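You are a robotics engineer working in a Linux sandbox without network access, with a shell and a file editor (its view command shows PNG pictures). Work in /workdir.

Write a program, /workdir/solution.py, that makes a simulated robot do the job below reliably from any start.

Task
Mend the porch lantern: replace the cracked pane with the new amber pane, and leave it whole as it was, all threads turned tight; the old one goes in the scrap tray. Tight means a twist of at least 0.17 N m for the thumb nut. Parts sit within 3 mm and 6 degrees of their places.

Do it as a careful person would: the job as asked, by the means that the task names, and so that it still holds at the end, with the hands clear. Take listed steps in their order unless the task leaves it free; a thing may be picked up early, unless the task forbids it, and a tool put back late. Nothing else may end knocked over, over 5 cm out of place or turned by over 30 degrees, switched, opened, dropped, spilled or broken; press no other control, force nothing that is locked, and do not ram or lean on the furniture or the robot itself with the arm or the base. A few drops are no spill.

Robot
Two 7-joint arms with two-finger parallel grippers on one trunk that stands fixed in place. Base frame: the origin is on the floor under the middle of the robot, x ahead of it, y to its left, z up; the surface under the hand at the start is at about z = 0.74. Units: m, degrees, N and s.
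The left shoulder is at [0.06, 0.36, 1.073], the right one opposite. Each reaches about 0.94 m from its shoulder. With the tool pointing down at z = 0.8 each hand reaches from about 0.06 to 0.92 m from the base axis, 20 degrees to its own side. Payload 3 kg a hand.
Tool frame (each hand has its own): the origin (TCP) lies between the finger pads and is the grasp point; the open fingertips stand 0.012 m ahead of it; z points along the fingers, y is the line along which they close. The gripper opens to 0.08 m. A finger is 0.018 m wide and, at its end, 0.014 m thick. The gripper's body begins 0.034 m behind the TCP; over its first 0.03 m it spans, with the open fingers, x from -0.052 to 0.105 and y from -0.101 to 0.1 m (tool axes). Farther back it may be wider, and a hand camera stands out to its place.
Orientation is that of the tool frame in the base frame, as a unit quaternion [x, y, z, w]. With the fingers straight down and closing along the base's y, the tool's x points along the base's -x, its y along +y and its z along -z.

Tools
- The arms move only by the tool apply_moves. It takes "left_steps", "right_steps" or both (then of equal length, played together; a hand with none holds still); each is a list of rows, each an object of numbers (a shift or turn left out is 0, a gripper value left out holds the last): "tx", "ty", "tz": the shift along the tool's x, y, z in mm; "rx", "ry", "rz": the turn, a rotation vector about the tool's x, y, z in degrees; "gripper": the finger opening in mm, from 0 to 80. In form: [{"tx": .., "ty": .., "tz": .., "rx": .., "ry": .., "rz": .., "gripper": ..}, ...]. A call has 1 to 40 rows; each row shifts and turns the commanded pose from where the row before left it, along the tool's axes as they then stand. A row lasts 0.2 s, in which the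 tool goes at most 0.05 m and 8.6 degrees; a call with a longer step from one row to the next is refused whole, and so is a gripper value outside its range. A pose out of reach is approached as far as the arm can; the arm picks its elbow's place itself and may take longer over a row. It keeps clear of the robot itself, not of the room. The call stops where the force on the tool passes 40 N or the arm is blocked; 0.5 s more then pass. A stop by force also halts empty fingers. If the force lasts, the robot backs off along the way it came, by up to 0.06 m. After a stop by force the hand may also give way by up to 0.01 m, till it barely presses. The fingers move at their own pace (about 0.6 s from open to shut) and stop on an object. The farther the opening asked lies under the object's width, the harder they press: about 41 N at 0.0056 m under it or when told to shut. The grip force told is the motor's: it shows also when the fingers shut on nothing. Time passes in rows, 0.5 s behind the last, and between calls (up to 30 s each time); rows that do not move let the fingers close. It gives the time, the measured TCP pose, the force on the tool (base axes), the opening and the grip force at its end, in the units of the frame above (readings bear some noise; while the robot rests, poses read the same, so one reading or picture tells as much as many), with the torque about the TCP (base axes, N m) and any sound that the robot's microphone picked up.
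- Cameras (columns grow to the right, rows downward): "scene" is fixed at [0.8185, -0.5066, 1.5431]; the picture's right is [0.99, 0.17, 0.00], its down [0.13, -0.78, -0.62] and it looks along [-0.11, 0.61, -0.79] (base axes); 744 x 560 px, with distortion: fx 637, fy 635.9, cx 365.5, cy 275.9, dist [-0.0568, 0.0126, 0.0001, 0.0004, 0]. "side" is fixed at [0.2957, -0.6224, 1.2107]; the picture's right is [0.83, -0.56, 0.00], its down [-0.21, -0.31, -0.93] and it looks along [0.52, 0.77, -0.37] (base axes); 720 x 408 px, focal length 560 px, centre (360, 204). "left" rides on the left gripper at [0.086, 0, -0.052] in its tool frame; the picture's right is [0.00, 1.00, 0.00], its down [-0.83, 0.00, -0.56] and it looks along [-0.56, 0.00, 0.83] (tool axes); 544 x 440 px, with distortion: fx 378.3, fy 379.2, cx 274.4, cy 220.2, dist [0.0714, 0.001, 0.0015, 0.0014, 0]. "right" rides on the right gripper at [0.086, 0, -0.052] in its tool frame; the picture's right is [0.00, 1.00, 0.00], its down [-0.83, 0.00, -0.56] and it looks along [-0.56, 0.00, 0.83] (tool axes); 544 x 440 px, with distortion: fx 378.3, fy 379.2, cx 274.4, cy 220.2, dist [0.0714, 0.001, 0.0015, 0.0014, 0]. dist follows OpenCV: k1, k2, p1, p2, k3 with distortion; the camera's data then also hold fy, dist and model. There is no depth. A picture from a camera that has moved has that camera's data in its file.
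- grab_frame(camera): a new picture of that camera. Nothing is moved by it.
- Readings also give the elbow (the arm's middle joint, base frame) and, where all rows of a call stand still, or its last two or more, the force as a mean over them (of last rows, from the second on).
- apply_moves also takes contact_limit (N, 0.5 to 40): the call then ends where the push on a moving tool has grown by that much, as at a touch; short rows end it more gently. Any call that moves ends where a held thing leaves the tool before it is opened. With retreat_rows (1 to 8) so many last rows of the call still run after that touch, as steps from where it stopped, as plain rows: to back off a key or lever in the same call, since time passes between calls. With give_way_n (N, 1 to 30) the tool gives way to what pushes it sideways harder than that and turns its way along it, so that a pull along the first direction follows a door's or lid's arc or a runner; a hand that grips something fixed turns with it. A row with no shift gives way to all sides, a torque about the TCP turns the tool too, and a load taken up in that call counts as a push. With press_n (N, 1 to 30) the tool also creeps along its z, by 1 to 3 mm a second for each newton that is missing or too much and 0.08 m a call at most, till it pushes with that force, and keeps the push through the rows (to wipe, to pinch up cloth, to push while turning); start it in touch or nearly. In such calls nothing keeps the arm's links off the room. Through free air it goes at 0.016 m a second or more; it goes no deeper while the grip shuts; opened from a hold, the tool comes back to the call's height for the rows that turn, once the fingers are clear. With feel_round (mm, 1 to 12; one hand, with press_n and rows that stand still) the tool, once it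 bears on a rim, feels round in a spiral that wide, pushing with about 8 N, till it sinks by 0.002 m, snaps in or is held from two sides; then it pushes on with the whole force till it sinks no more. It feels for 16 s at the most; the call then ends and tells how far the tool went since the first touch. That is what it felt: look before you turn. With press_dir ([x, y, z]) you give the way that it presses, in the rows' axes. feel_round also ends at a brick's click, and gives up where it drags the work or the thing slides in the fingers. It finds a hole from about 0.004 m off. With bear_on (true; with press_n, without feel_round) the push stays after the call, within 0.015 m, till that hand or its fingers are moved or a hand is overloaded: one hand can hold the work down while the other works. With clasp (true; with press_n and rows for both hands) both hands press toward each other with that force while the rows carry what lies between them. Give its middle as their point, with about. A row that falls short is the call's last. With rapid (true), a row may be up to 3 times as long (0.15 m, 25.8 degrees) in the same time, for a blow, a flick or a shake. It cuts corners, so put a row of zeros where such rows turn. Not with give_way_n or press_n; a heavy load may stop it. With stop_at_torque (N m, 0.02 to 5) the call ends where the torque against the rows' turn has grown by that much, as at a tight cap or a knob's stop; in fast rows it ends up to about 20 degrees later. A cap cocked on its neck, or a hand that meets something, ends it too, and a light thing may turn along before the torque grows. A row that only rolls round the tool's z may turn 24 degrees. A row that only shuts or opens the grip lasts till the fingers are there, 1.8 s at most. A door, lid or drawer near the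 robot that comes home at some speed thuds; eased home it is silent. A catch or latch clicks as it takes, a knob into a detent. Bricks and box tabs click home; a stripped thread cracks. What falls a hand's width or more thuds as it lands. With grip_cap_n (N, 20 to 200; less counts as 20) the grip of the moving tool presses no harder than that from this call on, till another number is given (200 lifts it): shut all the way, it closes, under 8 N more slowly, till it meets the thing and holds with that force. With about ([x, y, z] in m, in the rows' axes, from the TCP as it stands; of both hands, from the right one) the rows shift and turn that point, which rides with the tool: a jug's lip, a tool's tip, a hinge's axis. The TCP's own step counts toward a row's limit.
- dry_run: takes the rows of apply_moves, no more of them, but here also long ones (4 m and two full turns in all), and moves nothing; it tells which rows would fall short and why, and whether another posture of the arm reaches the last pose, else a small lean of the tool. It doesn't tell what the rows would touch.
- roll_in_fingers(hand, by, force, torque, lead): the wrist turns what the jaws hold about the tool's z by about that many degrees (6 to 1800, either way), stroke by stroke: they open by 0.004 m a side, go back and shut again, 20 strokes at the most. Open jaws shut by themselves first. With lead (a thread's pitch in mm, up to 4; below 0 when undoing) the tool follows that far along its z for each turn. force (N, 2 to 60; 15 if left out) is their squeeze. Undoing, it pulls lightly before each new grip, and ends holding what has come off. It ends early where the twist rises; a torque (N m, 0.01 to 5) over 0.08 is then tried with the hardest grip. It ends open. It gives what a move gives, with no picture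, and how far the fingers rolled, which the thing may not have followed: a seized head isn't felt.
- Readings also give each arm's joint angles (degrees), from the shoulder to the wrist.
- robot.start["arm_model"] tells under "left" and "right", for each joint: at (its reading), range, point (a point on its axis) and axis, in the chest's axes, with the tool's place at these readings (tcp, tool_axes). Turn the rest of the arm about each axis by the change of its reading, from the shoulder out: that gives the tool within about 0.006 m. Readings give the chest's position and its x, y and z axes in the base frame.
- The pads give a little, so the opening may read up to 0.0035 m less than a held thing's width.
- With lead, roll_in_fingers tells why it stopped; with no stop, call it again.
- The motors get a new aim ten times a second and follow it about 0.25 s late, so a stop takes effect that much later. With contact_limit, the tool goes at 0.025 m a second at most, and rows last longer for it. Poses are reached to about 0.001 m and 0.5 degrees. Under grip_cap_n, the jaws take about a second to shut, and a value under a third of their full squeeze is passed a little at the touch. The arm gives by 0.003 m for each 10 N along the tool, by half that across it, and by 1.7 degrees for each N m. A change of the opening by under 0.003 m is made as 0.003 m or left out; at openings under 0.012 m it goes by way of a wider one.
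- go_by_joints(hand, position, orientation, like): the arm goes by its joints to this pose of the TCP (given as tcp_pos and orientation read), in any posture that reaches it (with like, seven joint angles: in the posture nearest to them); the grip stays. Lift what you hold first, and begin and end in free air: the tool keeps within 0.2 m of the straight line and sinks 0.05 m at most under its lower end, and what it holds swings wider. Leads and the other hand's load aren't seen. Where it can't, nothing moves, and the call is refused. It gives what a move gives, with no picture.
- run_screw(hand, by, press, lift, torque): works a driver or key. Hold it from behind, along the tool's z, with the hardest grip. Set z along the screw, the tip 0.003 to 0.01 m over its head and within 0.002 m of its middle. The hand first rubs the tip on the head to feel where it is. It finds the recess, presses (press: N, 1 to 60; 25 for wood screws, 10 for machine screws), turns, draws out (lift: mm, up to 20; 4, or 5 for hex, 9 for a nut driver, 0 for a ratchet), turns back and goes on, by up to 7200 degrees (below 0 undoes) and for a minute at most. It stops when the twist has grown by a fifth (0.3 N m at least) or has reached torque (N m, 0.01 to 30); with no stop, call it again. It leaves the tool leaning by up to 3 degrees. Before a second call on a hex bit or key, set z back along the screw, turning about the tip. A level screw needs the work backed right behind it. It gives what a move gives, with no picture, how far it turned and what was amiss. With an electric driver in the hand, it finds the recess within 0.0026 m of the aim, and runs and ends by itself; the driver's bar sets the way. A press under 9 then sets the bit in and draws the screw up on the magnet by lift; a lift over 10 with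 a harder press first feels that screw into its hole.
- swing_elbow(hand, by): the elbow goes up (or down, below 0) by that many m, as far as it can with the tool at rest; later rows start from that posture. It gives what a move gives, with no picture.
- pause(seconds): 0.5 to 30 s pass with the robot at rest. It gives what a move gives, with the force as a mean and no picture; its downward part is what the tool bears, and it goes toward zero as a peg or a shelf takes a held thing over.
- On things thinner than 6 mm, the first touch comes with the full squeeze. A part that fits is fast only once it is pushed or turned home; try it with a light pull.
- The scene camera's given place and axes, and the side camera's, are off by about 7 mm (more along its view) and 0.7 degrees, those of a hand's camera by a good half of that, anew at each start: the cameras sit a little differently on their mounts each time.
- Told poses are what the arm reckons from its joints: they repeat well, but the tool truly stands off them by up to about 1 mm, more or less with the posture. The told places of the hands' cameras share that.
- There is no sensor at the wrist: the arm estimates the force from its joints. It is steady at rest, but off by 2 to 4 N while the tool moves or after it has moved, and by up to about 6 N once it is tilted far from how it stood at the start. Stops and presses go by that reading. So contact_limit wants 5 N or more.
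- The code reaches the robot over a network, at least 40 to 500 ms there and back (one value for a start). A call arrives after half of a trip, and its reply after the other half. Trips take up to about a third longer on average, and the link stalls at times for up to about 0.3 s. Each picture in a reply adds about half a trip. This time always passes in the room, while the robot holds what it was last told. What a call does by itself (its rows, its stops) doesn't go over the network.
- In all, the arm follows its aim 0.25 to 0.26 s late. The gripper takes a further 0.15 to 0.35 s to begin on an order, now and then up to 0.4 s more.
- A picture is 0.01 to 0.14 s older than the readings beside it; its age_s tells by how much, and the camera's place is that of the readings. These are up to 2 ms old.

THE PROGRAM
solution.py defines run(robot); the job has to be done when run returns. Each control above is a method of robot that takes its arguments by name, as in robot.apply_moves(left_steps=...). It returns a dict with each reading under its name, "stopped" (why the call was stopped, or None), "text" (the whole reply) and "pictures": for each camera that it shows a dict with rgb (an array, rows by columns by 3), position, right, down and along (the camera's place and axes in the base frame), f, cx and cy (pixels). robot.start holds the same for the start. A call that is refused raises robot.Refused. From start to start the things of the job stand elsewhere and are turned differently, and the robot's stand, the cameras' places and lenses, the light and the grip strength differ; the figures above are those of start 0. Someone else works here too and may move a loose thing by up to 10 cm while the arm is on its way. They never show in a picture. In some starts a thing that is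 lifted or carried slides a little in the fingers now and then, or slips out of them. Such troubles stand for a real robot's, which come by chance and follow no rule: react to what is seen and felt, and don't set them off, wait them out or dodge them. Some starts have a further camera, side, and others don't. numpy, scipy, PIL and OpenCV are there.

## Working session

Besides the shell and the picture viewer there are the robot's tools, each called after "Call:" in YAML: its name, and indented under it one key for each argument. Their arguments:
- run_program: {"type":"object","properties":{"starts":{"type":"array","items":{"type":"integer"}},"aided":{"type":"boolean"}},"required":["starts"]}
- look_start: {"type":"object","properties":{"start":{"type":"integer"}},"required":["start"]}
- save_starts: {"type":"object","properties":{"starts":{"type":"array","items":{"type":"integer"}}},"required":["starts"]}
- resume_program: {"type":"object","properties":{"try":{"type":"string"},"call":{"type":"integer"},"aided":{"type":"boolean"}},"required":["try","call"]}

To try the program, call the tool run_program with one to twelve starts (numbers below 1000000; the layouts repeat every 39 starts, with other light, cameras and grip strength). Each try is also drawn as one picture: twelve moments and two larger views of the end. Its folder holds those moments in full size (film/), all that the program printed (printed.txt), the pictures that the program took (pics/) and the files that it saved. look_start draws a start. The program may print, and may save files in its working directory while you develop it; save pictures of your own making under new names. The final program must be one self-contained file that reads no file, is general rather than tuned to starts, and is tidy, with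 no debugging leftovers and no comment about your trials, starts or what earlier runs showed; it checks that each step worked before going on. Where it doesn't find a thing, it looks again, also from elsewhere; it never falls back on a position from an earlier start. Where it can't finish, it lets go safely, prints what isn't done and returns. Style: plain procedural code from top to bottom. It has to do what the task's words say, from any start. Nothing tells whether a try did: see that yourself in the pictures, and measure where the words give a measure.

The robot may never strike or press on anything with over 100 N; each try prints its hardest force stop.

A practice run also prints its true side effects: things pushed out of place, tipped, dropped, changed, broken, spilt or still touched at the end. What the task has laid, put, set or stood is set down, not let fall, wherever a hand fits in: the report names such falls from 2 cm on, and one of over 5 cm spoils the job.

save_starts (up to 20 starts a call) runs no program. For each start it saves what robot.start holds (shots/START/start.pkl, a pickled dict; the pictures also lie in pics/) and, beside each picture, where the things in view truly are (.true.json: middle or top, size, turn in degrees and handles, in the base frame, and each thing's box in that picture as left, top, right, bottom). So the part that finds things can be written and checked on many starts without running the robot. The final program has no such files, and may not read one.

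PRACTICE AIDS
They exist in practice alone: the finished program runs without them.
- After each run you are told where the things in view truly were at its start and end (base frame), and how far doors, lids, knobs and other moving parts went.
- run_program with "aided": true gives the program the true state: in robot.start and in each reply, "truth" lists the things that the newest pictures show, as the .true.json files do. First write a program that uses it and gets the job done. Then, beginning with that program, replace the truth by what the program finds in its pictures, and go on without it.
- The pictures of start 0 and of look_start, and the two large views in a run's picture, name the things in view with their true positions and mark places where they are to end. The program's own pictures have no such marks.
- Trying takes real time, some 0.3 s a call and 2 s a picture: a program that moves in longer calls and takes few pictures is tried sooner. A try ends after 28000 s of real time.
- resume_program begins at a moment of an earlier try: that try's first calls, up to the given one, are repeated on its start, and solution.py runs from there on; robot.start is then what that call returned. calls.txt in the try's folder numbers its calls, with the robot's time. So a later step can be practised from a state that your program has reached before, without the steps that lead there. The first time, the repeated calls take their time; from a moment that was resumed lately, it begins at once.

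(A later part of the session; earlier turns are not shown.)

View /workdir/runs/110_start281/film.png

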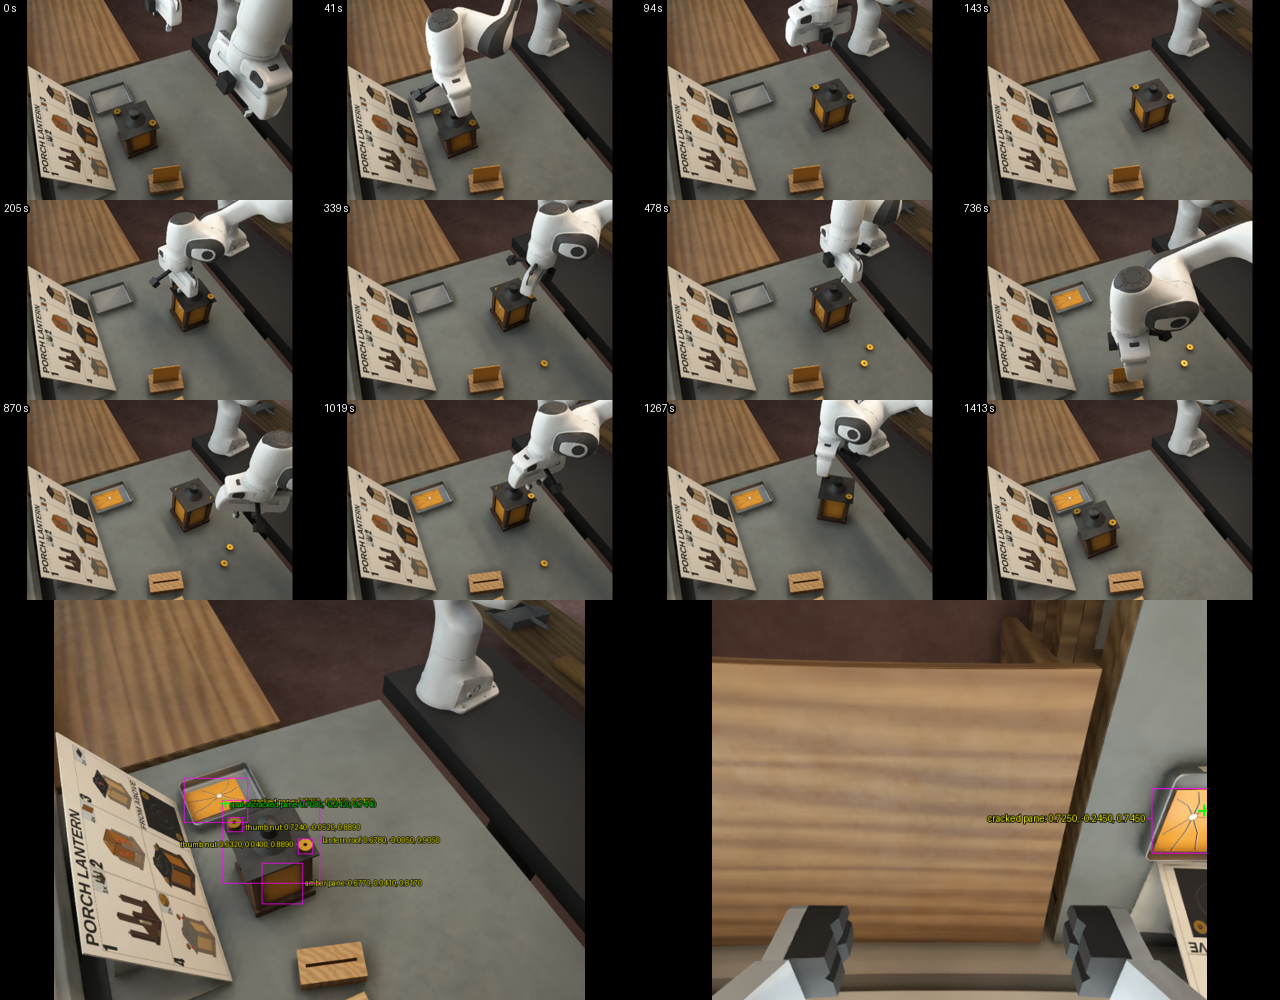

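View /workdir/runs/110_start273/film.png

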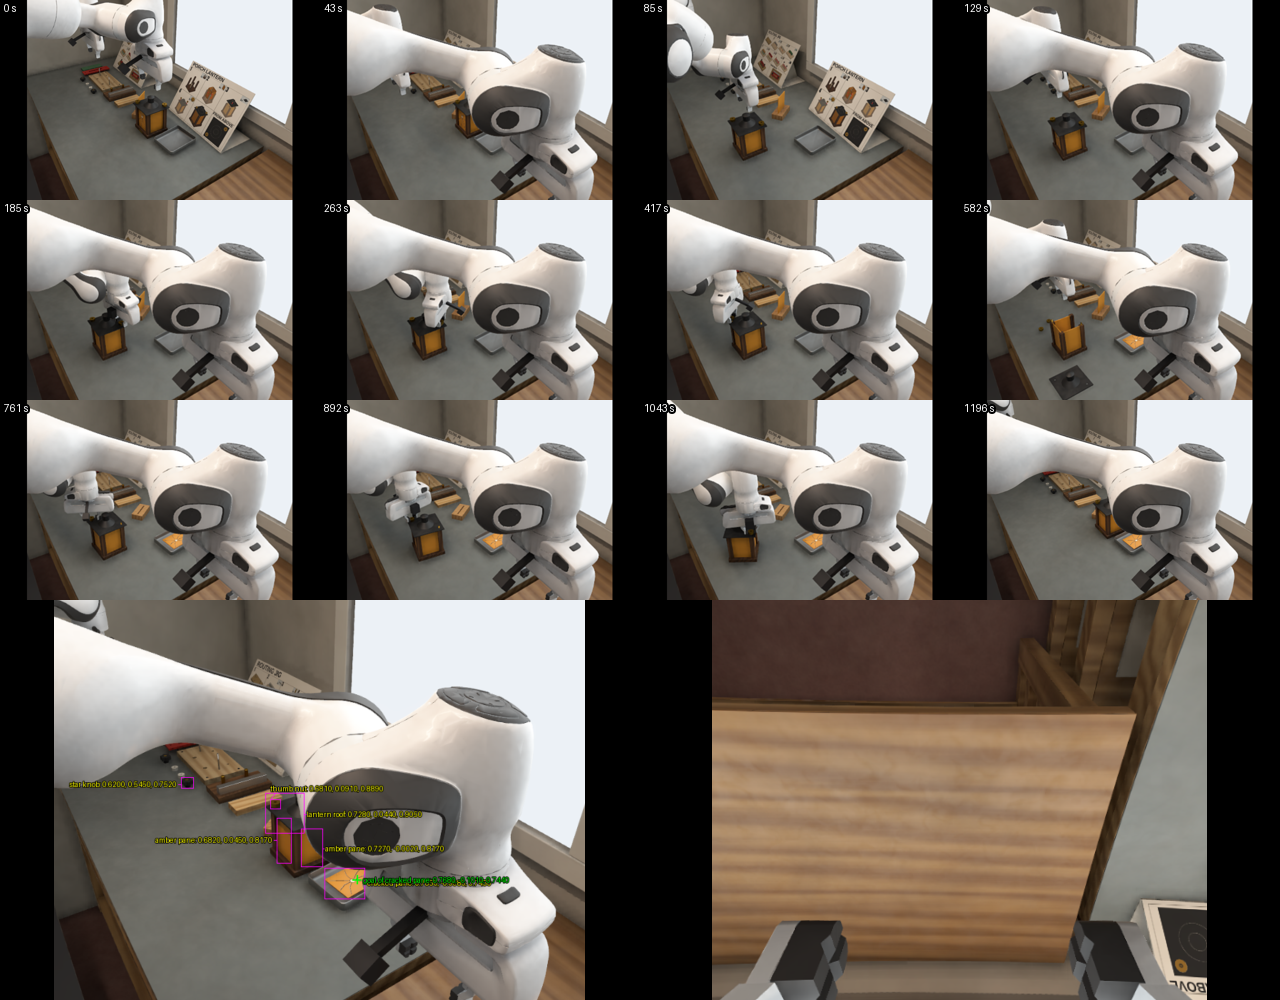

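```bash
cd /workdir; md5sum solution.py; grep -n "#" solution.py | cut -c1-150; cat runs/110_start281/printed.txt runs/110_start274/printed.txt
```

```text
cdf98a6f5774c82ab4139afb456d5154  solution.py
17:SIDE = 0.046  # from the lantern's middle to its panes and studs
18:KNOB = 0.038  # the grip on the knob, above the roof's underside
19:NUT_GRIP = TABLE + 0.1615  # the lowest grip on a nut at which the gripper's body clears the knob
20:THREAD = 2190  # a nut's turn from tight to free
21:LAST_TURN = 170  # the part of it that is undone under a pull
24:ELBOW_ROOM = 0.19  # from the lantern's middle to where a hand can work on the table
25:AHEAD = (0.72, 0.05)  # the table ahead of the robot, where the search for the lantern begins
27:NEAR, FAR = 0.315, 0.78  # a hand's reach from its shoulder with the fingers down
35:# Geometry
94:# Moving the hands. The moves return True if they were stopped.
225:# Cameras
284:# Outlines: rows of a point, the edge's direction, and 1, -1 or 0 for more, less or any glow on its left
408:# The things of the job, as the cameras see them
410:SEARCH = 0.16  # how far round a guess a thing is looked for
411:CRACKED = 0.02  # the share of dark lines from which a pane counts as cracked
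412:WARMTHS = 0.36, 0.56  # these part a pane from the table, and from wood
415:UPTURNED = np.array([[0, 0, 0.0465, 0, 0, 137.7], [0, 0, 0.0492, 0, 106, 106]])  # the roof on its knob and an edge or corner
527:            edge_on = share > 0.9 and abs((view["position"] - top[:3]) @ across) < 0.015  # then the face's colour is not seen
659:    tip = columns[end][pane[end]].mean(), rows[last] - 1.5  # blur shortens the thin edge
671:# Looking and grasping
743:# The lantern as a whole
901:# The thumb nuts
1209:# The roof
1326:# A pane that has slipped out of the fingers
1443:                    away = 170  # sideways off the stand, since other things stand behind it
1458:# The panes
1667:# The job
A part has slipped out of the right hand.
The lantern is mended.
A part has slipped out of the left hand.
The lantern is mended.
```

Call:
run_program:
  starts: [283,284,285,286,287,288,289,290,291,292,293,294]

```text
start 283: the program ran to its end; ended at 1359 s after 798 calls; force stops 0; side effects: none; picture: runs/111_start283/film.png
truly, at the start (base frame, m): amber pane middle [0.828, 0.26, 0.807], turned 1.0 degrees; amber pane middle [0.778, 0.049, 0.817], turned 0.0 degrees; amber pane middle [0.824, 0.095, 0.817], turned 90.0 degrees; amber pane middle [0.778, 0.141, 0.817], turned -180.0 degrees; lantern roof middle [0.778, 0.095, 0.905], turned -90.0 degrees; thumb nut middle [0.732, 0.141, 0.889], turned -90.0 degrees; thumb nut middle [0.824, 0.049, 0.889], turned -90.0 degrees; cracked pane middle [0.732, 0.095, 0.817], turned -90.0 degrees; scrap tray top [0.808, -0.14, 0.744], turned -90.0 degrees; scrap tray middle [0.808, -0.14, 0.752], turned -90.0 degrees; lantern frame middle [0.778, 0.095, 0.815], turned -90.0 degrees
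truly, at the end (base frame, m): amber pane middle [0.732, 0.095, 0.817], turned 90.0 degrees; amber pane middle [0.825, 0.095, 0.817], turned 90.0 degrees; amber pane middle [0.778, 0.141, 0.817], turned -180.0 degrees; lantern roof middle [0.778, 0.095, 0.905], turned -90.0 degrees; thumb nut middle [0.733, 0.141, 0.889], turned 78.0 degrees; thumb nut middle [0.825, 0.049, 0.889], turned 54.0 degrees; cracked pane middle [0.825, -0.139, 0.745], turned 90.0 degrees; scrap tray top [0.808, -0.14, 0.744], turned -90.0 degrees
The lantern is mended.

start 284: the program ran to its end; ended at 1435 s after 796 calls; force stops 0; side effects: none; picture: runs/111_start284/film.png
truly, at the start (base frame, m): amber pane middle [0.801, 0.171, 0.807], turned -28.0 degrees; amber pane middle [0.678, -0.001, 0.817], turned 0.0 degrees; amber pane middle [0.678, 0.091, 0.817], turned -180.0 degrees; lantern roof middle [0.678, 0.045, 0.905], turned -90.0 degrees; thumb nut middle [0.632, 0.091, 0.889], turned -90.0 degrees; thumb nut middle [0.724, -0.001, 0.889], turned -90.0 degrees; cracked pane middle [0.632, 0.045, 0.817], turned -90.0 degrees; scrap tray top [0.708, -0.19, 0.744], turned -90.0 degrees; lantern frame middle [0.678, 0.045, 0.815], turned -90.0 degrees; pine blank middle [0.698, 0.333, 0.749], turned 0.0 degrees; aluminum fence middle [0.698, 0.417, 0.766], turned 0.0 degrees; scrap tray middle [0.708, -0.19, 0.752], turned -90.0 degrees; stop peg middle [0.658, 0.468, 0.767], turned -90.0 degrees
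truly, at the end (base frame, m): amber pane middle [0.632, 0.045, 0.817], turned 91.0 degrees; lantern roof middle [0.678, 0.046, 0.905], turned -89.0 degrees; thumb nut middle [0.632, 0.091, 0.889], turned 95.0 degrees; thumb nut middle [0.724, 0.0, 0.889], turned 45.0 degrees; cracked pane middle [0.725, -0.191, 0.745], turned 90.0 degrees; scrap tray top [0.708, -0.19, 0.744], turned -90.0 degrees
The lantern is mended.

start 285: the program ran to its end; ended at 1473 s after 821 calls; force stops 0; side effects: none; picture: runs/111_start285/film.png
truly, at the start (base frame, m): amber pane middle [0.712, 0.105, 0.807], turned -2.0 degrees; amber pane middle [0.728, -0.101, 0.817], turned 0.0 degrees; amber pane middle [0.728, -0.009, 0.817], turned -180.0 degrees; lantern roof middle [0.728, -0.055, 0.905], turned -90.0 degrees; thumb nut middle [0.682, -0.009, 0.889], turned -90.0 degrees; thumb nut middle [0.774, -0.101, 0.889], turned -90.0 degrees; cracked pane middle [0.682, -0.055, 0.817], turned -90.0 degrees; scrap tray top [0.758, -0.29, 0.744], turned -90.0 degrees; pane stand middle [0.712, 0.108, 0.755], turned -2.0 degrees; scrap tray middle [0.758, -0.29, 0.752], turned -90.0 degrees; pine blank middle [0.748, 0.233, 0.749], turned 0.0 degrees; aluminum fence middle [0.748, 0.317, 0.766], turned 0.0 degrees; stop peg middle [0.708, 0.368, 0.767], turned -90.0 degrees
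truly, at the end (base frame, m): amber pane middle [0.682, -0.054, 0.817], turned 90.0 degrees; amber pane middle [0.729, -0.101, 0.817], turned 0.0 degrees; lantern roof middle [0.728, -0.054, 0.905], turned -90.0 degrees; thumb nut middle [0.682, -0.008, 0.889], turned 89.0 degrees; thumb nut middle [0.775, -0.1, 0.889], turned 35.0 degrees; cracked pane middle [0.775, -0.292, 0.745], turned -90.0 degrees; scrap tray top [0.758, -0.29, 0.744], turned -90.0 degrees; star knob middle [0.62, 0.445, 0.752], turned 90.0 degrees
A part has slipped out of the right hand.
The lantern is mended.

start 286: the program ran to its end; ended at 1510 s after 931 calls; force stops 0; side effects: none; picture: runs/111_start286/film.png
truly, at the start (base frame, m): amber pane middle [0.677, 0.178, 0.807], turned -28.0 degrees; amber pane middle [0.728, -0.001, 0.817], turned 0.0 degrees; amber pane middle [0.728, 0.091, 0.817], turned -180.0 degrees; lantern roof middle [0.728, 0.045, 0.905], turned -90.0 degrees; thumb nut middle [0.682, 0.091, 0.889], turned -90.0 degrees; thumb nut middle [0.774, -0.001, 0.889], turned -90.0 degrees; cracked pane middle [0.682, 0.045, 0.817], turned -90.0 degrees; scrap tray top [0.758, -0.19, 0.744], turned -90.0 degrees; scrap tray middle [0.758, -0.19, 0.752], turned -90.0 degrees; pane stand middle [0.678, 0.181, 0.755], turned -28.0 degrees; pine blank middle [0.748, 0.333, 0.749], turned 0.0 degrees; aluminum fence middle [0.748, 0.417, 0.766], turned 0.0 degrees; stop peg middle [0.708, 0.468, 0.767], turned -90.0 degrees
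truly, at the end (base frame, m): amber pane middle [0.682, 0.044, 0.817], turned 90.0 degrees; amber pane middle [0.728, -0.002, 0.817], turned 0.0 degrees; amber pane middle [0.727, 0.091, 0.817], turned -180.0 degrees; lantern roof middle [0.728, 0.044, 0.905], turned -90.0 degrees; thumb nut middle [0.682, 0.09, 0.889], turned -38.0 degrees; thumb nut middle [0.774, -0.001, 0.889], turned 102.0 degrees; cracked pane middle [0.775, -0.19, 0.745], turned 90.0 degrees; scrap tray top [0.758, -0.19, 0.744], turned -90.0 degrees; star knob middle [0.62, 0.545, 0.752], turned 90.0 degrees
A part has slipped out of the left hand.
A part has slipped out of the left hand.
The lantern is mended.

start 287: the program ran to its end; ended at 1578 s after 861 calls; force stops 0; side effects: none; picture: runs/111_start287/film.png
truly, at the start (base frame, m): amber pane middle [0.754, 0.196, 0.807], turned 10.0 degrees; amber pane middle [0.678, -0.001, 0.817], turned 0.0 degrees; amber pane middle [0.678, 0.091, 0.817], turned -180.0 degrees; lantern roof middle [0.678, 0.045, 0.905], turned -90.0 degrees; thumb nut middle [0.632, 0.091, 0.889], turned -90.0 degrees; thumb nut middle [0.724, -0.001, 0.889], turned -90.0 degrees; cracked pane middle [0.632, 0.045, 0.817], turned -90.0 degrees; scrap tray top [0.708, -0.19, 0.744], turned -90.0 degrees; pine blank middle [0.698, 0.333, 0.749], turned 0.0 degrees; aluminum fence middle [0.698, 0.417, 0.766], turned 0.0 degrees; scrap tray middle [0.708, -0.19, 0.752], turned -90.0 degrees; lantern frame middle [0.678, 0.045, 0.815], turned -90.0 degrees; stop peg middle [0.658, 0.468, 0.767], turned -90.0 degrees; pane stand middle [0.754, 0.199, 0.755], turned 10.0 degrees; peg holder middle [0.698, 0.44, 0.75],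 turned -90.0 degrees; star knob middle [0.57, 0.545, 0.752], turned 90.0 degrees
truly, at the end (base frame, m): amber pane middle [0.632, 0.044, 0.817], turned 90.0 degrees; lantern roof middle [0.678, 0.045, 0.905], turned -90.0 degrees; thumb nut middle [0.632, 0.091, 0.889], turned 99.0 degrees; thumb nut middle [0.724, -0.001, 0.889], turned 41.0 degrees; cracked pane middle [0.724, -0.191, 0.745], turned -90.0 degrees; scrap tray top [0.708, -0.19, 0.744], turned -90.0 degrees
A part has slipped out of the right hand.
A part has slipped out of the left hand.
The lantern is mended.

start 288: the program ran to its end; ended at 1902 s after 993 calls; force stops 0; side effects: none; picture: runs/111_start288/film.png
truly, at the start (base frame, m): amber pane middle [0.677, 0.212, 0.807], turned -2.0 degrees; amber pane middle [0.678, -0.001, 0.817], turned 0.0 degrees; amber pane middle [0.678, 0.091, 0.817], turned -180.0 degrees; lantern roof middle [0.678, 0.045, 0.905], turned -90.0 degrees; thumb nut middle [0.632, 0.091, 0.889], turned -90.0 degrees; thumb nut middle [0.724, -0.001, 0.889], turned -90.0 degrees; cracked pane middle [0.632, 0.045, 0.817], turned -90.0 degrees; scrap tray top [0.708, -0.19, 0.744], turned -90.0 degrees; pane stand middle [0.678, 0.215, 0.755], turned -2.0 degrees; lantern frame middle [0.678, 0.045, 0.815], turned -90.0 degrees; pine blank middle [0.698, 0.333, 0.749], turned 0.0 degrees; scrap tray middle [0.708, -0.19, 0.752], turned -90.0 degrees; aluminum fence middle [0.698, 0.417, 0.766], turned 0.0 degrees; stop peg middle [0.658, 0.468, 0.767], turned -90.0 degrees; peg holder middle [0.698, 0.44, 0.75], turned -90.0 degrees
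truly, at the end (base frame, m): amber pane middle [0.633, 0.045, 0.817], turned 91.0 degrees; lantern roof middle [0.679, 0.046, 0.905], turned -89.0 degrees; thumb nut middle [0.632, 0.091, 0.889], turned 74.0 degrees; thumb nut middle [0.726, 0.001, 0.889], turned 45.0 degrees; cracked pane middle [0.725, -0.194, 0.745], turned 90.0 degrees; scrap tray top [0.709, -0.19, 0.744], turned -90.0 degrees; star knob middle [0.57, 0.545, 0.752], turned 90.0 degrees; stop peg middle [0.658, 0.468, 0.767], turned -90.0 degrees
A part has slipped out of the left hand.
A part has slipped out of the right hand.
A part has slipped out of the right hand.
A part has slipped out of the left hand.
The lantern is mended.

start 289: the program ran to its end; ended at 1664 s after 938 calls; force stops 0; side effects: none; picture: runs/111_start289/film.png
truly, at the start (base frame, m): amber pane middle [0.594, 0.219, 0.807], turned 4.0 degrees; amber pane middle [0.678, -0.001, 0.817], turned 0.0 degrees; amber pane middle [0.678, 0.091, 0.817], turned -180.0 degrees; lantern roof middle [0.678, 0.045, 0.905], turned -90.0 degrees; thumb nut middle [0.632, 0.091, 0.889], turned -90.0 degrees; thumb nut middle [0.724, -0.001, 0.889], turned -90.0 degrees; cracked pane middle [0.632, 0.045, 0.817], turned -90.0 degrees; scrap tray top [0.708, -0.19, 0.744], turned -90.0 degrees; pane stand middle [0.593, 0.222, 0.755], turned 4.0 degrees; scrap tray middle [0.708, -0.19, 0.752], turned -90.0 degrees; pine blank middle [0.698, 0.333, 0.749], turned 0.0 degrees; aluminum fence middle [0.698, 0.417, 0.766], turned 0.0 degrees; stop peg middle [0.658, 0.468, 0.767], turned -90.0 degrees; lantern frame middle [0.678, 0.045, 0.815], turned -90.0 degrees; peg holder middle [0.698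, 0.44, 0.75], turned -90.0 degrees; star knob middle [0.57, 0.545, 0.752], turned 90.0 degrees
truly, at the end (base frame, m): amber pane middle [0.632, 0.045, 0.817], turned 90.0 degrees; amber pane middle [0.678, 0.092, 0.817], turned -180.0 degrees; lantern roof middle [0.678, 0.045, 0.905], turned -90.0 degrees; thumb nut middle [0.724, -0.001, 0.889], turned 38.0 degrees; thumb nut middle [0.632, 0.091, 0.889], turned -110.0 degrees; cracked pane middle [0.724, -0.189, 0.745], turned 90.0 degrees; scrap tray top [0.708, -0.19, 0.744], turned -90.0 degrees; star knob middle [0.57, 0.545, 0.752], turned 90.0 degrees; stop peg middle [0.658, 0.468, 0.767], turned -90.0 degrees
A part has slipped out of the left hand.
A part has slipped out of the left hand.
A part has slipped out of the right hand.
The lantern is mended.

start 290: the program ran to its end; ended at 1340 s after 801 calls; force stops 0; side effects: none; picture: runs/111_start290/film.png
truly, at the start (base frame, m): amber pane middle [0.793, 0.333, 0.807], turned -4.0 degrees; amber pane middle [0.678, 0.099, 0.817], turned 0.0 degrees; amber pane middle [0.678, 0.191, 0.817], turned -180.0 degrees; lantern roof middle [0.678, 0.145, 0.905], turned -90.0 degrees; thumb nut middle [0.632, 0.191, 0.889], turned -90.0 degrees; thumb nut middle [0.724, 0.099, 0.889], turned -90.0 degrees; cracked pane middle [0.632, 0.145, 0.817], turned -90.0 degrees; scrap tray top [0.708, -0.09, 0.744], turned -90.0 degrees; scrap tray middle [0.708, -0.09, 0.752], turned -90.0 degrees; lantern frame middle [0.678, 0.145, 0.815], turned -90.0 degrees; lantern leaflet middle [0.925, -0.017, 0.873], turned -86.0 degrees; pine blank middle [0.698, 0.433, 0.749], turned 0.0 degrees
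truly, at the end (base frame, m): amber pane middle [0.631, 0.145, 0.817], turned 90.0 degrees; amber pane middle [0.678, 0.099, 0.817], turned 0.0 degrees; lantern roof middle [0.678, 0.145, 0.905], turned -90.0 degrees; thumb nut middle [0.631, 0.191, 0.889], turned 81.0 degrees; thumb nut middle [0.723, 0.099, 0.889], turned 68.0 degrees; cracked pane middle [0.725, -0.091, 0.745], turned 90.0 degrees; scrap tray top [0.708, -0.09, 0.744], turned -90.0 degrees; star knob middle [0.57, 0.645, 0.752], turned 90.0 degrees; stop peg middle [0.658, 0.568, 0.767], turned -90.0 degrees; aluminum fence middle [0.698, 0.517, 0.766], turned 0.0 degrees
The lantern is mended.

start 291: the program ran to its end; ended at 1251 s after 714 calls; force stops 0; side effects: none; picture: runs/111_start291/film.png
truly, at the start (base frame, m): amber pane middle [0.775, 0.281, 0.807], turned -29.0 degrees; amber pane middle [0.678, 0.049, 0.817], turned 0.0 degrees; amber pane middle [0.678, 0.141, 0.817], turned -180.0 degrees; lantern roof middle [0.678, 0.095, 0.905], turned -90.0 degrees; thumb nut middle [0.632, 0.141, 0.889], turned -90.0 degrees; thumb nut middle [0.724, 0.049, 0.889], turned -90.0 degrees; cracked pane middle [0.632, 0.095, 0.817], turned -90.0 degrees; scrap tray top [0.708, -0.14, 0.744], turned -90.0 degrees; aluminum fence middle [0.698, 0.467, 0.766], turned 0.0 degrees; pine blank middle [0.698, 0.383, 0.749], turned 0.0 degrees; stop peg middle [0.658, 0.518, 0.767], turned -90.0 degrees; peg holder middle [0.698, 0.49, 0.75], turned -90.0 degrees; scrap tray middle [0.708, -0.14, 0.752], turned -90.0 degrees; stop peg middle [0.738, 0.518, 0.767], turned -90.0 degrees; pane stand middle [0.777, 0.284, 0.755], turned -29.0 degrees; star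 knob middle [0.57, 0.595, 0.752], turned 90.0 degrees
truly, at the end (base frame, m): amber pane middle [0.632, 0.094, 0.817], turned 91.0 degrees; lantern roof middle [0.678, 0.094, 0.905], turned -90.0 degrees; thumb nut middle [0.632, 0.14, 0.889], turned 106.0 degrees; thumb nut middle [0.724, 0.049, 0.889], turned 93.0 degrees; cracked pane middle [0.725, -0.142, 0.745], turned 90.0 degrees; scrap tray top [0.708, -0.14, 0.744], turned -90.0 degrees; stop peg middle [0.658, 0.518, 0.767], turned -90.0 degrees
The lantern is mended.

start 292: the program ran to its end; ended at 1317 s after 759 calls; force stops 0; side effects: none; picture: runs/111_start292/film.png
truly, at the start (base frame, m): amber pane middle [0.695, 0.287, 0.807], turned -14.0 degrees; amber pane middle [0.678, 0.099, 0.817], turned 0.0 degrees; amber pane middle [0.678, 0.191, 0.817], turned -180.0 degrees; lantern roof middle [0.678, 0.145, 0.905], turned -90.0 degrees; thumb nut middle [0.632, 0.191, 0.889], turned -90.0 degrees; thumb nut middle [0.724, 0.099, 0.889], turned -90.0 degrees; cracked pane middle [0.632, 0.145, 0.817], turned -90.0 degrees; scrap tray top [0.708, -0.09, 0.744], turned -90.0 degrees; scrap tray middle [0.708, -0.09, 0.752], turned -90.0 degrees; pane stand middle [0.696, 0.289, 0.755], turned -14.0 degrees; lantern leaflet middle [0.919, -0.021, 0.873], turned -93.0 degrees; lantern frame middle [0.678, 0.145, 0.815], turned -90.0 degrees; pine blank middle [0.698, 0.433, 0.749], turned 0.0 degrees
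truly, at the end (base frame, m): amber pane middle [0.631, 0.145, 0.817], turned 90.0 degrees; amber pane middle [0.678, 0.192, 0.817], turned -180.0 degrees; lantern roof middle [0.678, 0.145, 0.905], turned -90.0 degrees; thumb nut middle [0.632, 0.191, 0.889], turned 69.0 degrees; thumb nut middle [0.724, 0.099, 0.889], turned 71.0 degrees; cracked pane middle [0.725, -0.092, 0.745], turned 90.0 degrees; scrap tray top [0.708, -0.09, 0.744], turned -90.0 degrees; aluminum fence middle [0.698, 0.517, 0.766], turned 0.0 degrees
The lantern is mended.

start 293: the program ran to its end; ended at 1312 s after 744 calls; force stops 0; side effects: none; picture: runs/111_start293/film.png
truly, at the start (base frame, m): amber pane middle [0.594, 0.19, 0.807], turned 7.0 degrees; amber pane middle [0.678, -0.051, 0.817], turned 0.0 degrees; amber pane middle [0.678, 0.041, 0.817], turned -180.0 degrees; lantern roof middle [0.678, -0.005, 0.905], turned -90.0 degrees; thumb nut middle [0.632, 0.041, 0.889], turned -90.0 degrees; thumb nut middle [0.724, -0.051, 0.889], turned -90.0 degrees; cracked pane middle [0.632, -0.005, 0.817], turned -90.0 degrees; scrap tray top [0.708, -0.24, 0.744], turned -90.0 degrees; pane stand middle [0.594, 0.193, 0.755], turned 7.0 degrees; pine blank middle [0.698, 0.283, 0.749], turned 0.0 degrees; aluminum fence middle [0.698, 0.367, 0.766], turned 0.0 degrees; lantern frame middle [0.678, -0.005, 0.815], turned -90.0 degrees; stop peg middle [0.658, 0.418, 0.767], turned -90.0 degrees; peg holder middle [0.698, 0.39, 0.75], turned -90.0 degrees; stop peg middle [0.738, 0.418, 0.767], turned -90.0 degrees; scrap tray middle [0.708, -0.24, 0.752], turned -90.0 degrees
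truly, at the end (base frame, m): amber pane middle [0.632, -0.007, 0.817], turned 90.0 degrees; amber pane middle [0.678, 0.041, 0.817], turned -180.0 degrees; lantern roof middle [0.679, -0.006, 0.905], turned -90.0 degrees; thumb nut middle [0.632, 0.04, 0.889], turned 91.0 degrees; thumb nut middle [0.724, -0.052, 0.889], turned 36.0 degrees; cracked pane middle [0.725, -0.24, 0.745], turned 90.0 degrees; scrap tray top [0.708, -0.24, 0.744], turned -90.0 degrees; star knob middle [0.57, 0.495, 0.752], turned 90.0 degrees
The lantern is mended.

start 294: the program ran to its end; ended at 1371 s after 777 calls; force stops 0; side effects: none; picture: runs/111_start294/film.png
truly, at the start (base frame, m): amber pane middle [0.781, 0.274, 0.807], turned 23.0 degrees; amber pane middle [0.728, 0.049, 0.817], turned 0.0 degrees; amber pane middle [0.774, 0.095, 0.817], turned 90.0 degrees; amber pane middle [0.728, 0.141, 0.817], turned -180.0 degrees; lantern roof middle [0.728, 0.095, 0.905], turned -90.0 degrees; thumb nut middle [0.682, 0.141, 0.889], turned -90.0 degrees; thumb nut middle [0.774, 0.049, 0.889], turned -90.0 degrees; cracked pane middle [0.682, 0.095, 0.817], turned -90.0 degrees; scrap tray top [0.758, -0.14, 0.744], turned -90.0 degrees; pane stand middle [0.78, 0.277, 0.755], turned 23.0 degrees; pine blank middle [0.748, 0.383, 0.749], turned 0.0 degrees; lantern frame middle [0.728, 0.095, 0.815], turned -90.0 degrees; aluminum fence middle [0.748, 0.467, 0.766], turned 0.0 degrees; stop peg middle [0.708, 0.518, 0.767], turned -90.0 degrees; peg holder middle [0.748, 0.49, 0.75], turned -90.0 degrees; stop peg middle [0.788, 0.518, 0.767], turned -90.0 degrees
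truly, at the end (base frame, m): amber pane middle [0.682, 0.094, 0.817], turned 90.0 degrees; amber pane middle [0.729, 0.048, 0.817], turned 0.0 degrees; amber pane middle [0.775, 0.095, 0.817], turned 90.0 degrees; lantern roof middle [0.729, 0.095, 0.905], turned -90.0 degrees; thumb nut middle [0.682, 0.141, 0.889], turned 89.0 degrees; thumb nut middle [0.774, 0.049, 0.889], turned 35.0 degrees; cracked pane middle [0.775, -0.14, 0.745], turned 90.0 degrees; scrap tray top [0.758, -0.14, 0.744], turned -90.0 degrees; star knob middle [0.62, 0.595, 0.752], turned 90.0 degrees
The lantern is mended.
```

View /workdir/runs/111_start288/film.png

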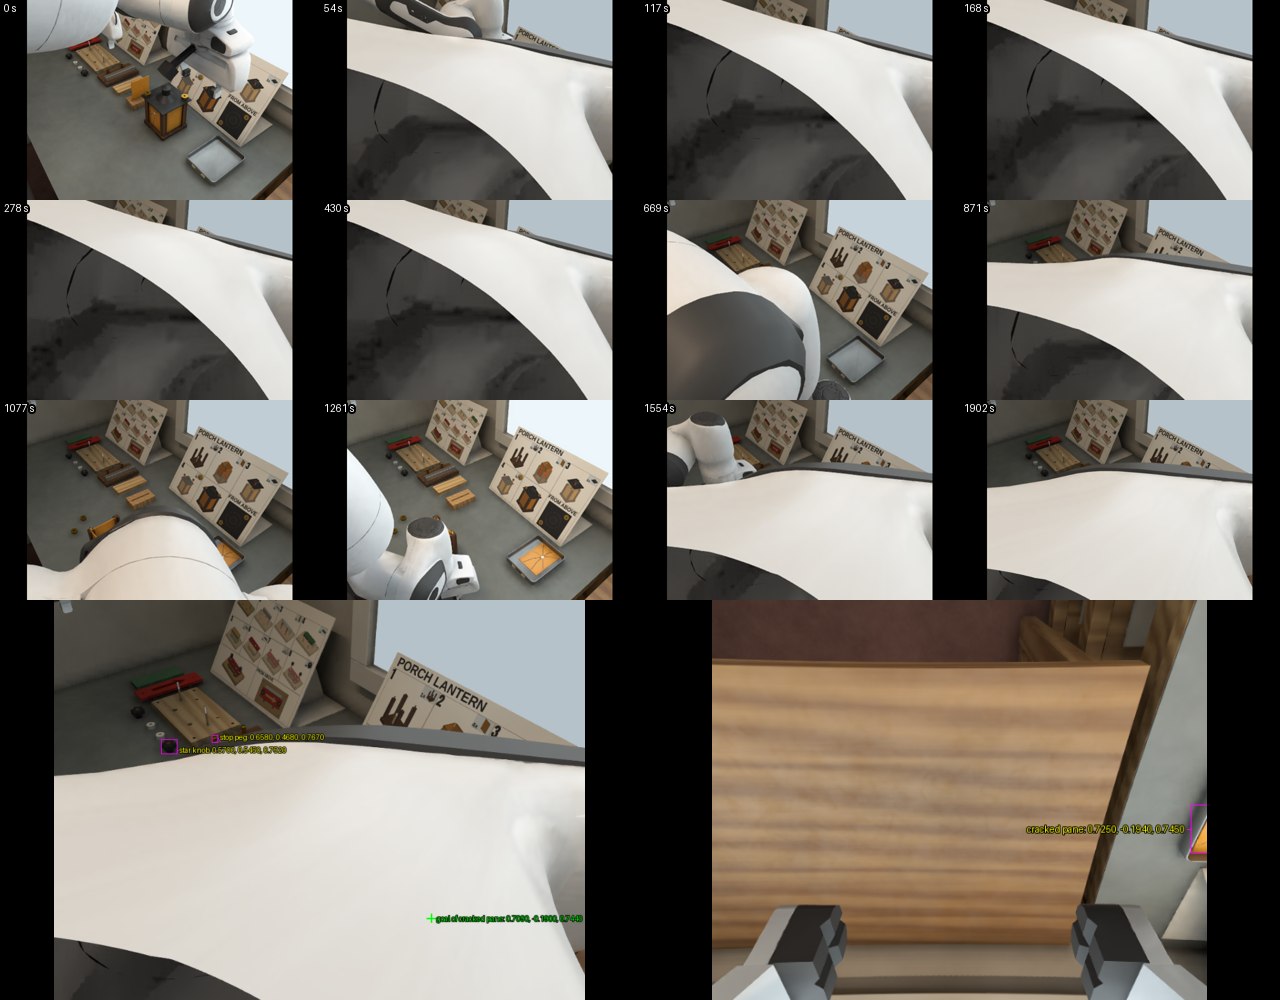

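```bash
cd /workdir && md5sum solution.py /tmp/clean_v110.py; grep -c slipped runs/11[01]_start*/printed.txt | grep -v ":0"; cat runs/11[01]_start*/printed.txt | sort | uniq -c
```

```text
cdf98a6f5774c82ab4139afb456d5154  solution.py
cdf98a6f5774c82ab4139afb456d5154  /tmp/clean_v110.py
runs/110_start274/printed.txt:1
runs/110_start281/printed.txt:1
runs/111_start285/printed.txt:1
runs/111_start286/printed.txt:2
runs/111_start287/printed.txt:2
runs/111_start288/printed.txt:4
runs/111_start289/printed.txt:3
      8 A part has slipped out of the left hand.
      6 A part has slipped out of the right hand.
     24 The lantern is mended.
```

```bash
cd /workdir && python - <<'E'
import cv2,glob,numpy as np
ims=[]
for r in sorted(glob.glob('runs/11[01]_start*')):
    f=sorted(glob.glob(r+'/pics/*_left.png')+glob.glob(r+'/pics/*_right.png'),key=lambda p:int(p.split('/')[-1].split('_')[0]))[-1]
    im=cv2.resize(cv2.imread(f),(272,220)); cv2.putText(im,r[-3:],(4,16),0,0.55,(0,255,255),1); ims.append(im)
cv2.imwrite('v/a.png',np.vstack([np.hstack(ims[i:i+6]) for i in range(0,24,6)]))
E
```

```text
(no output)
```

View /workdir/v/a.png

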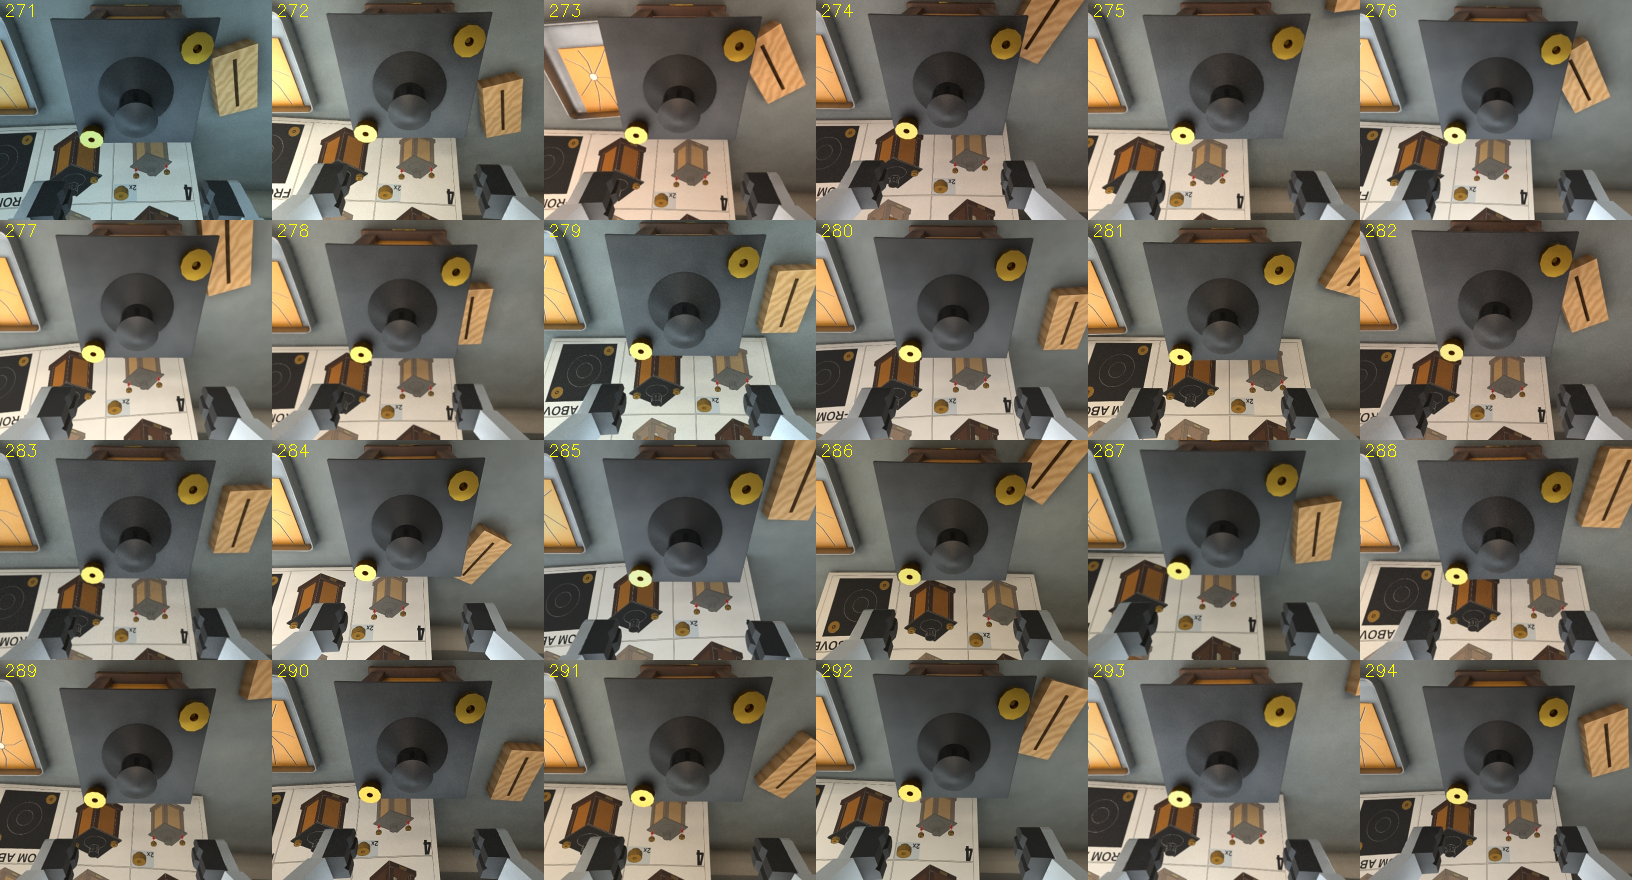

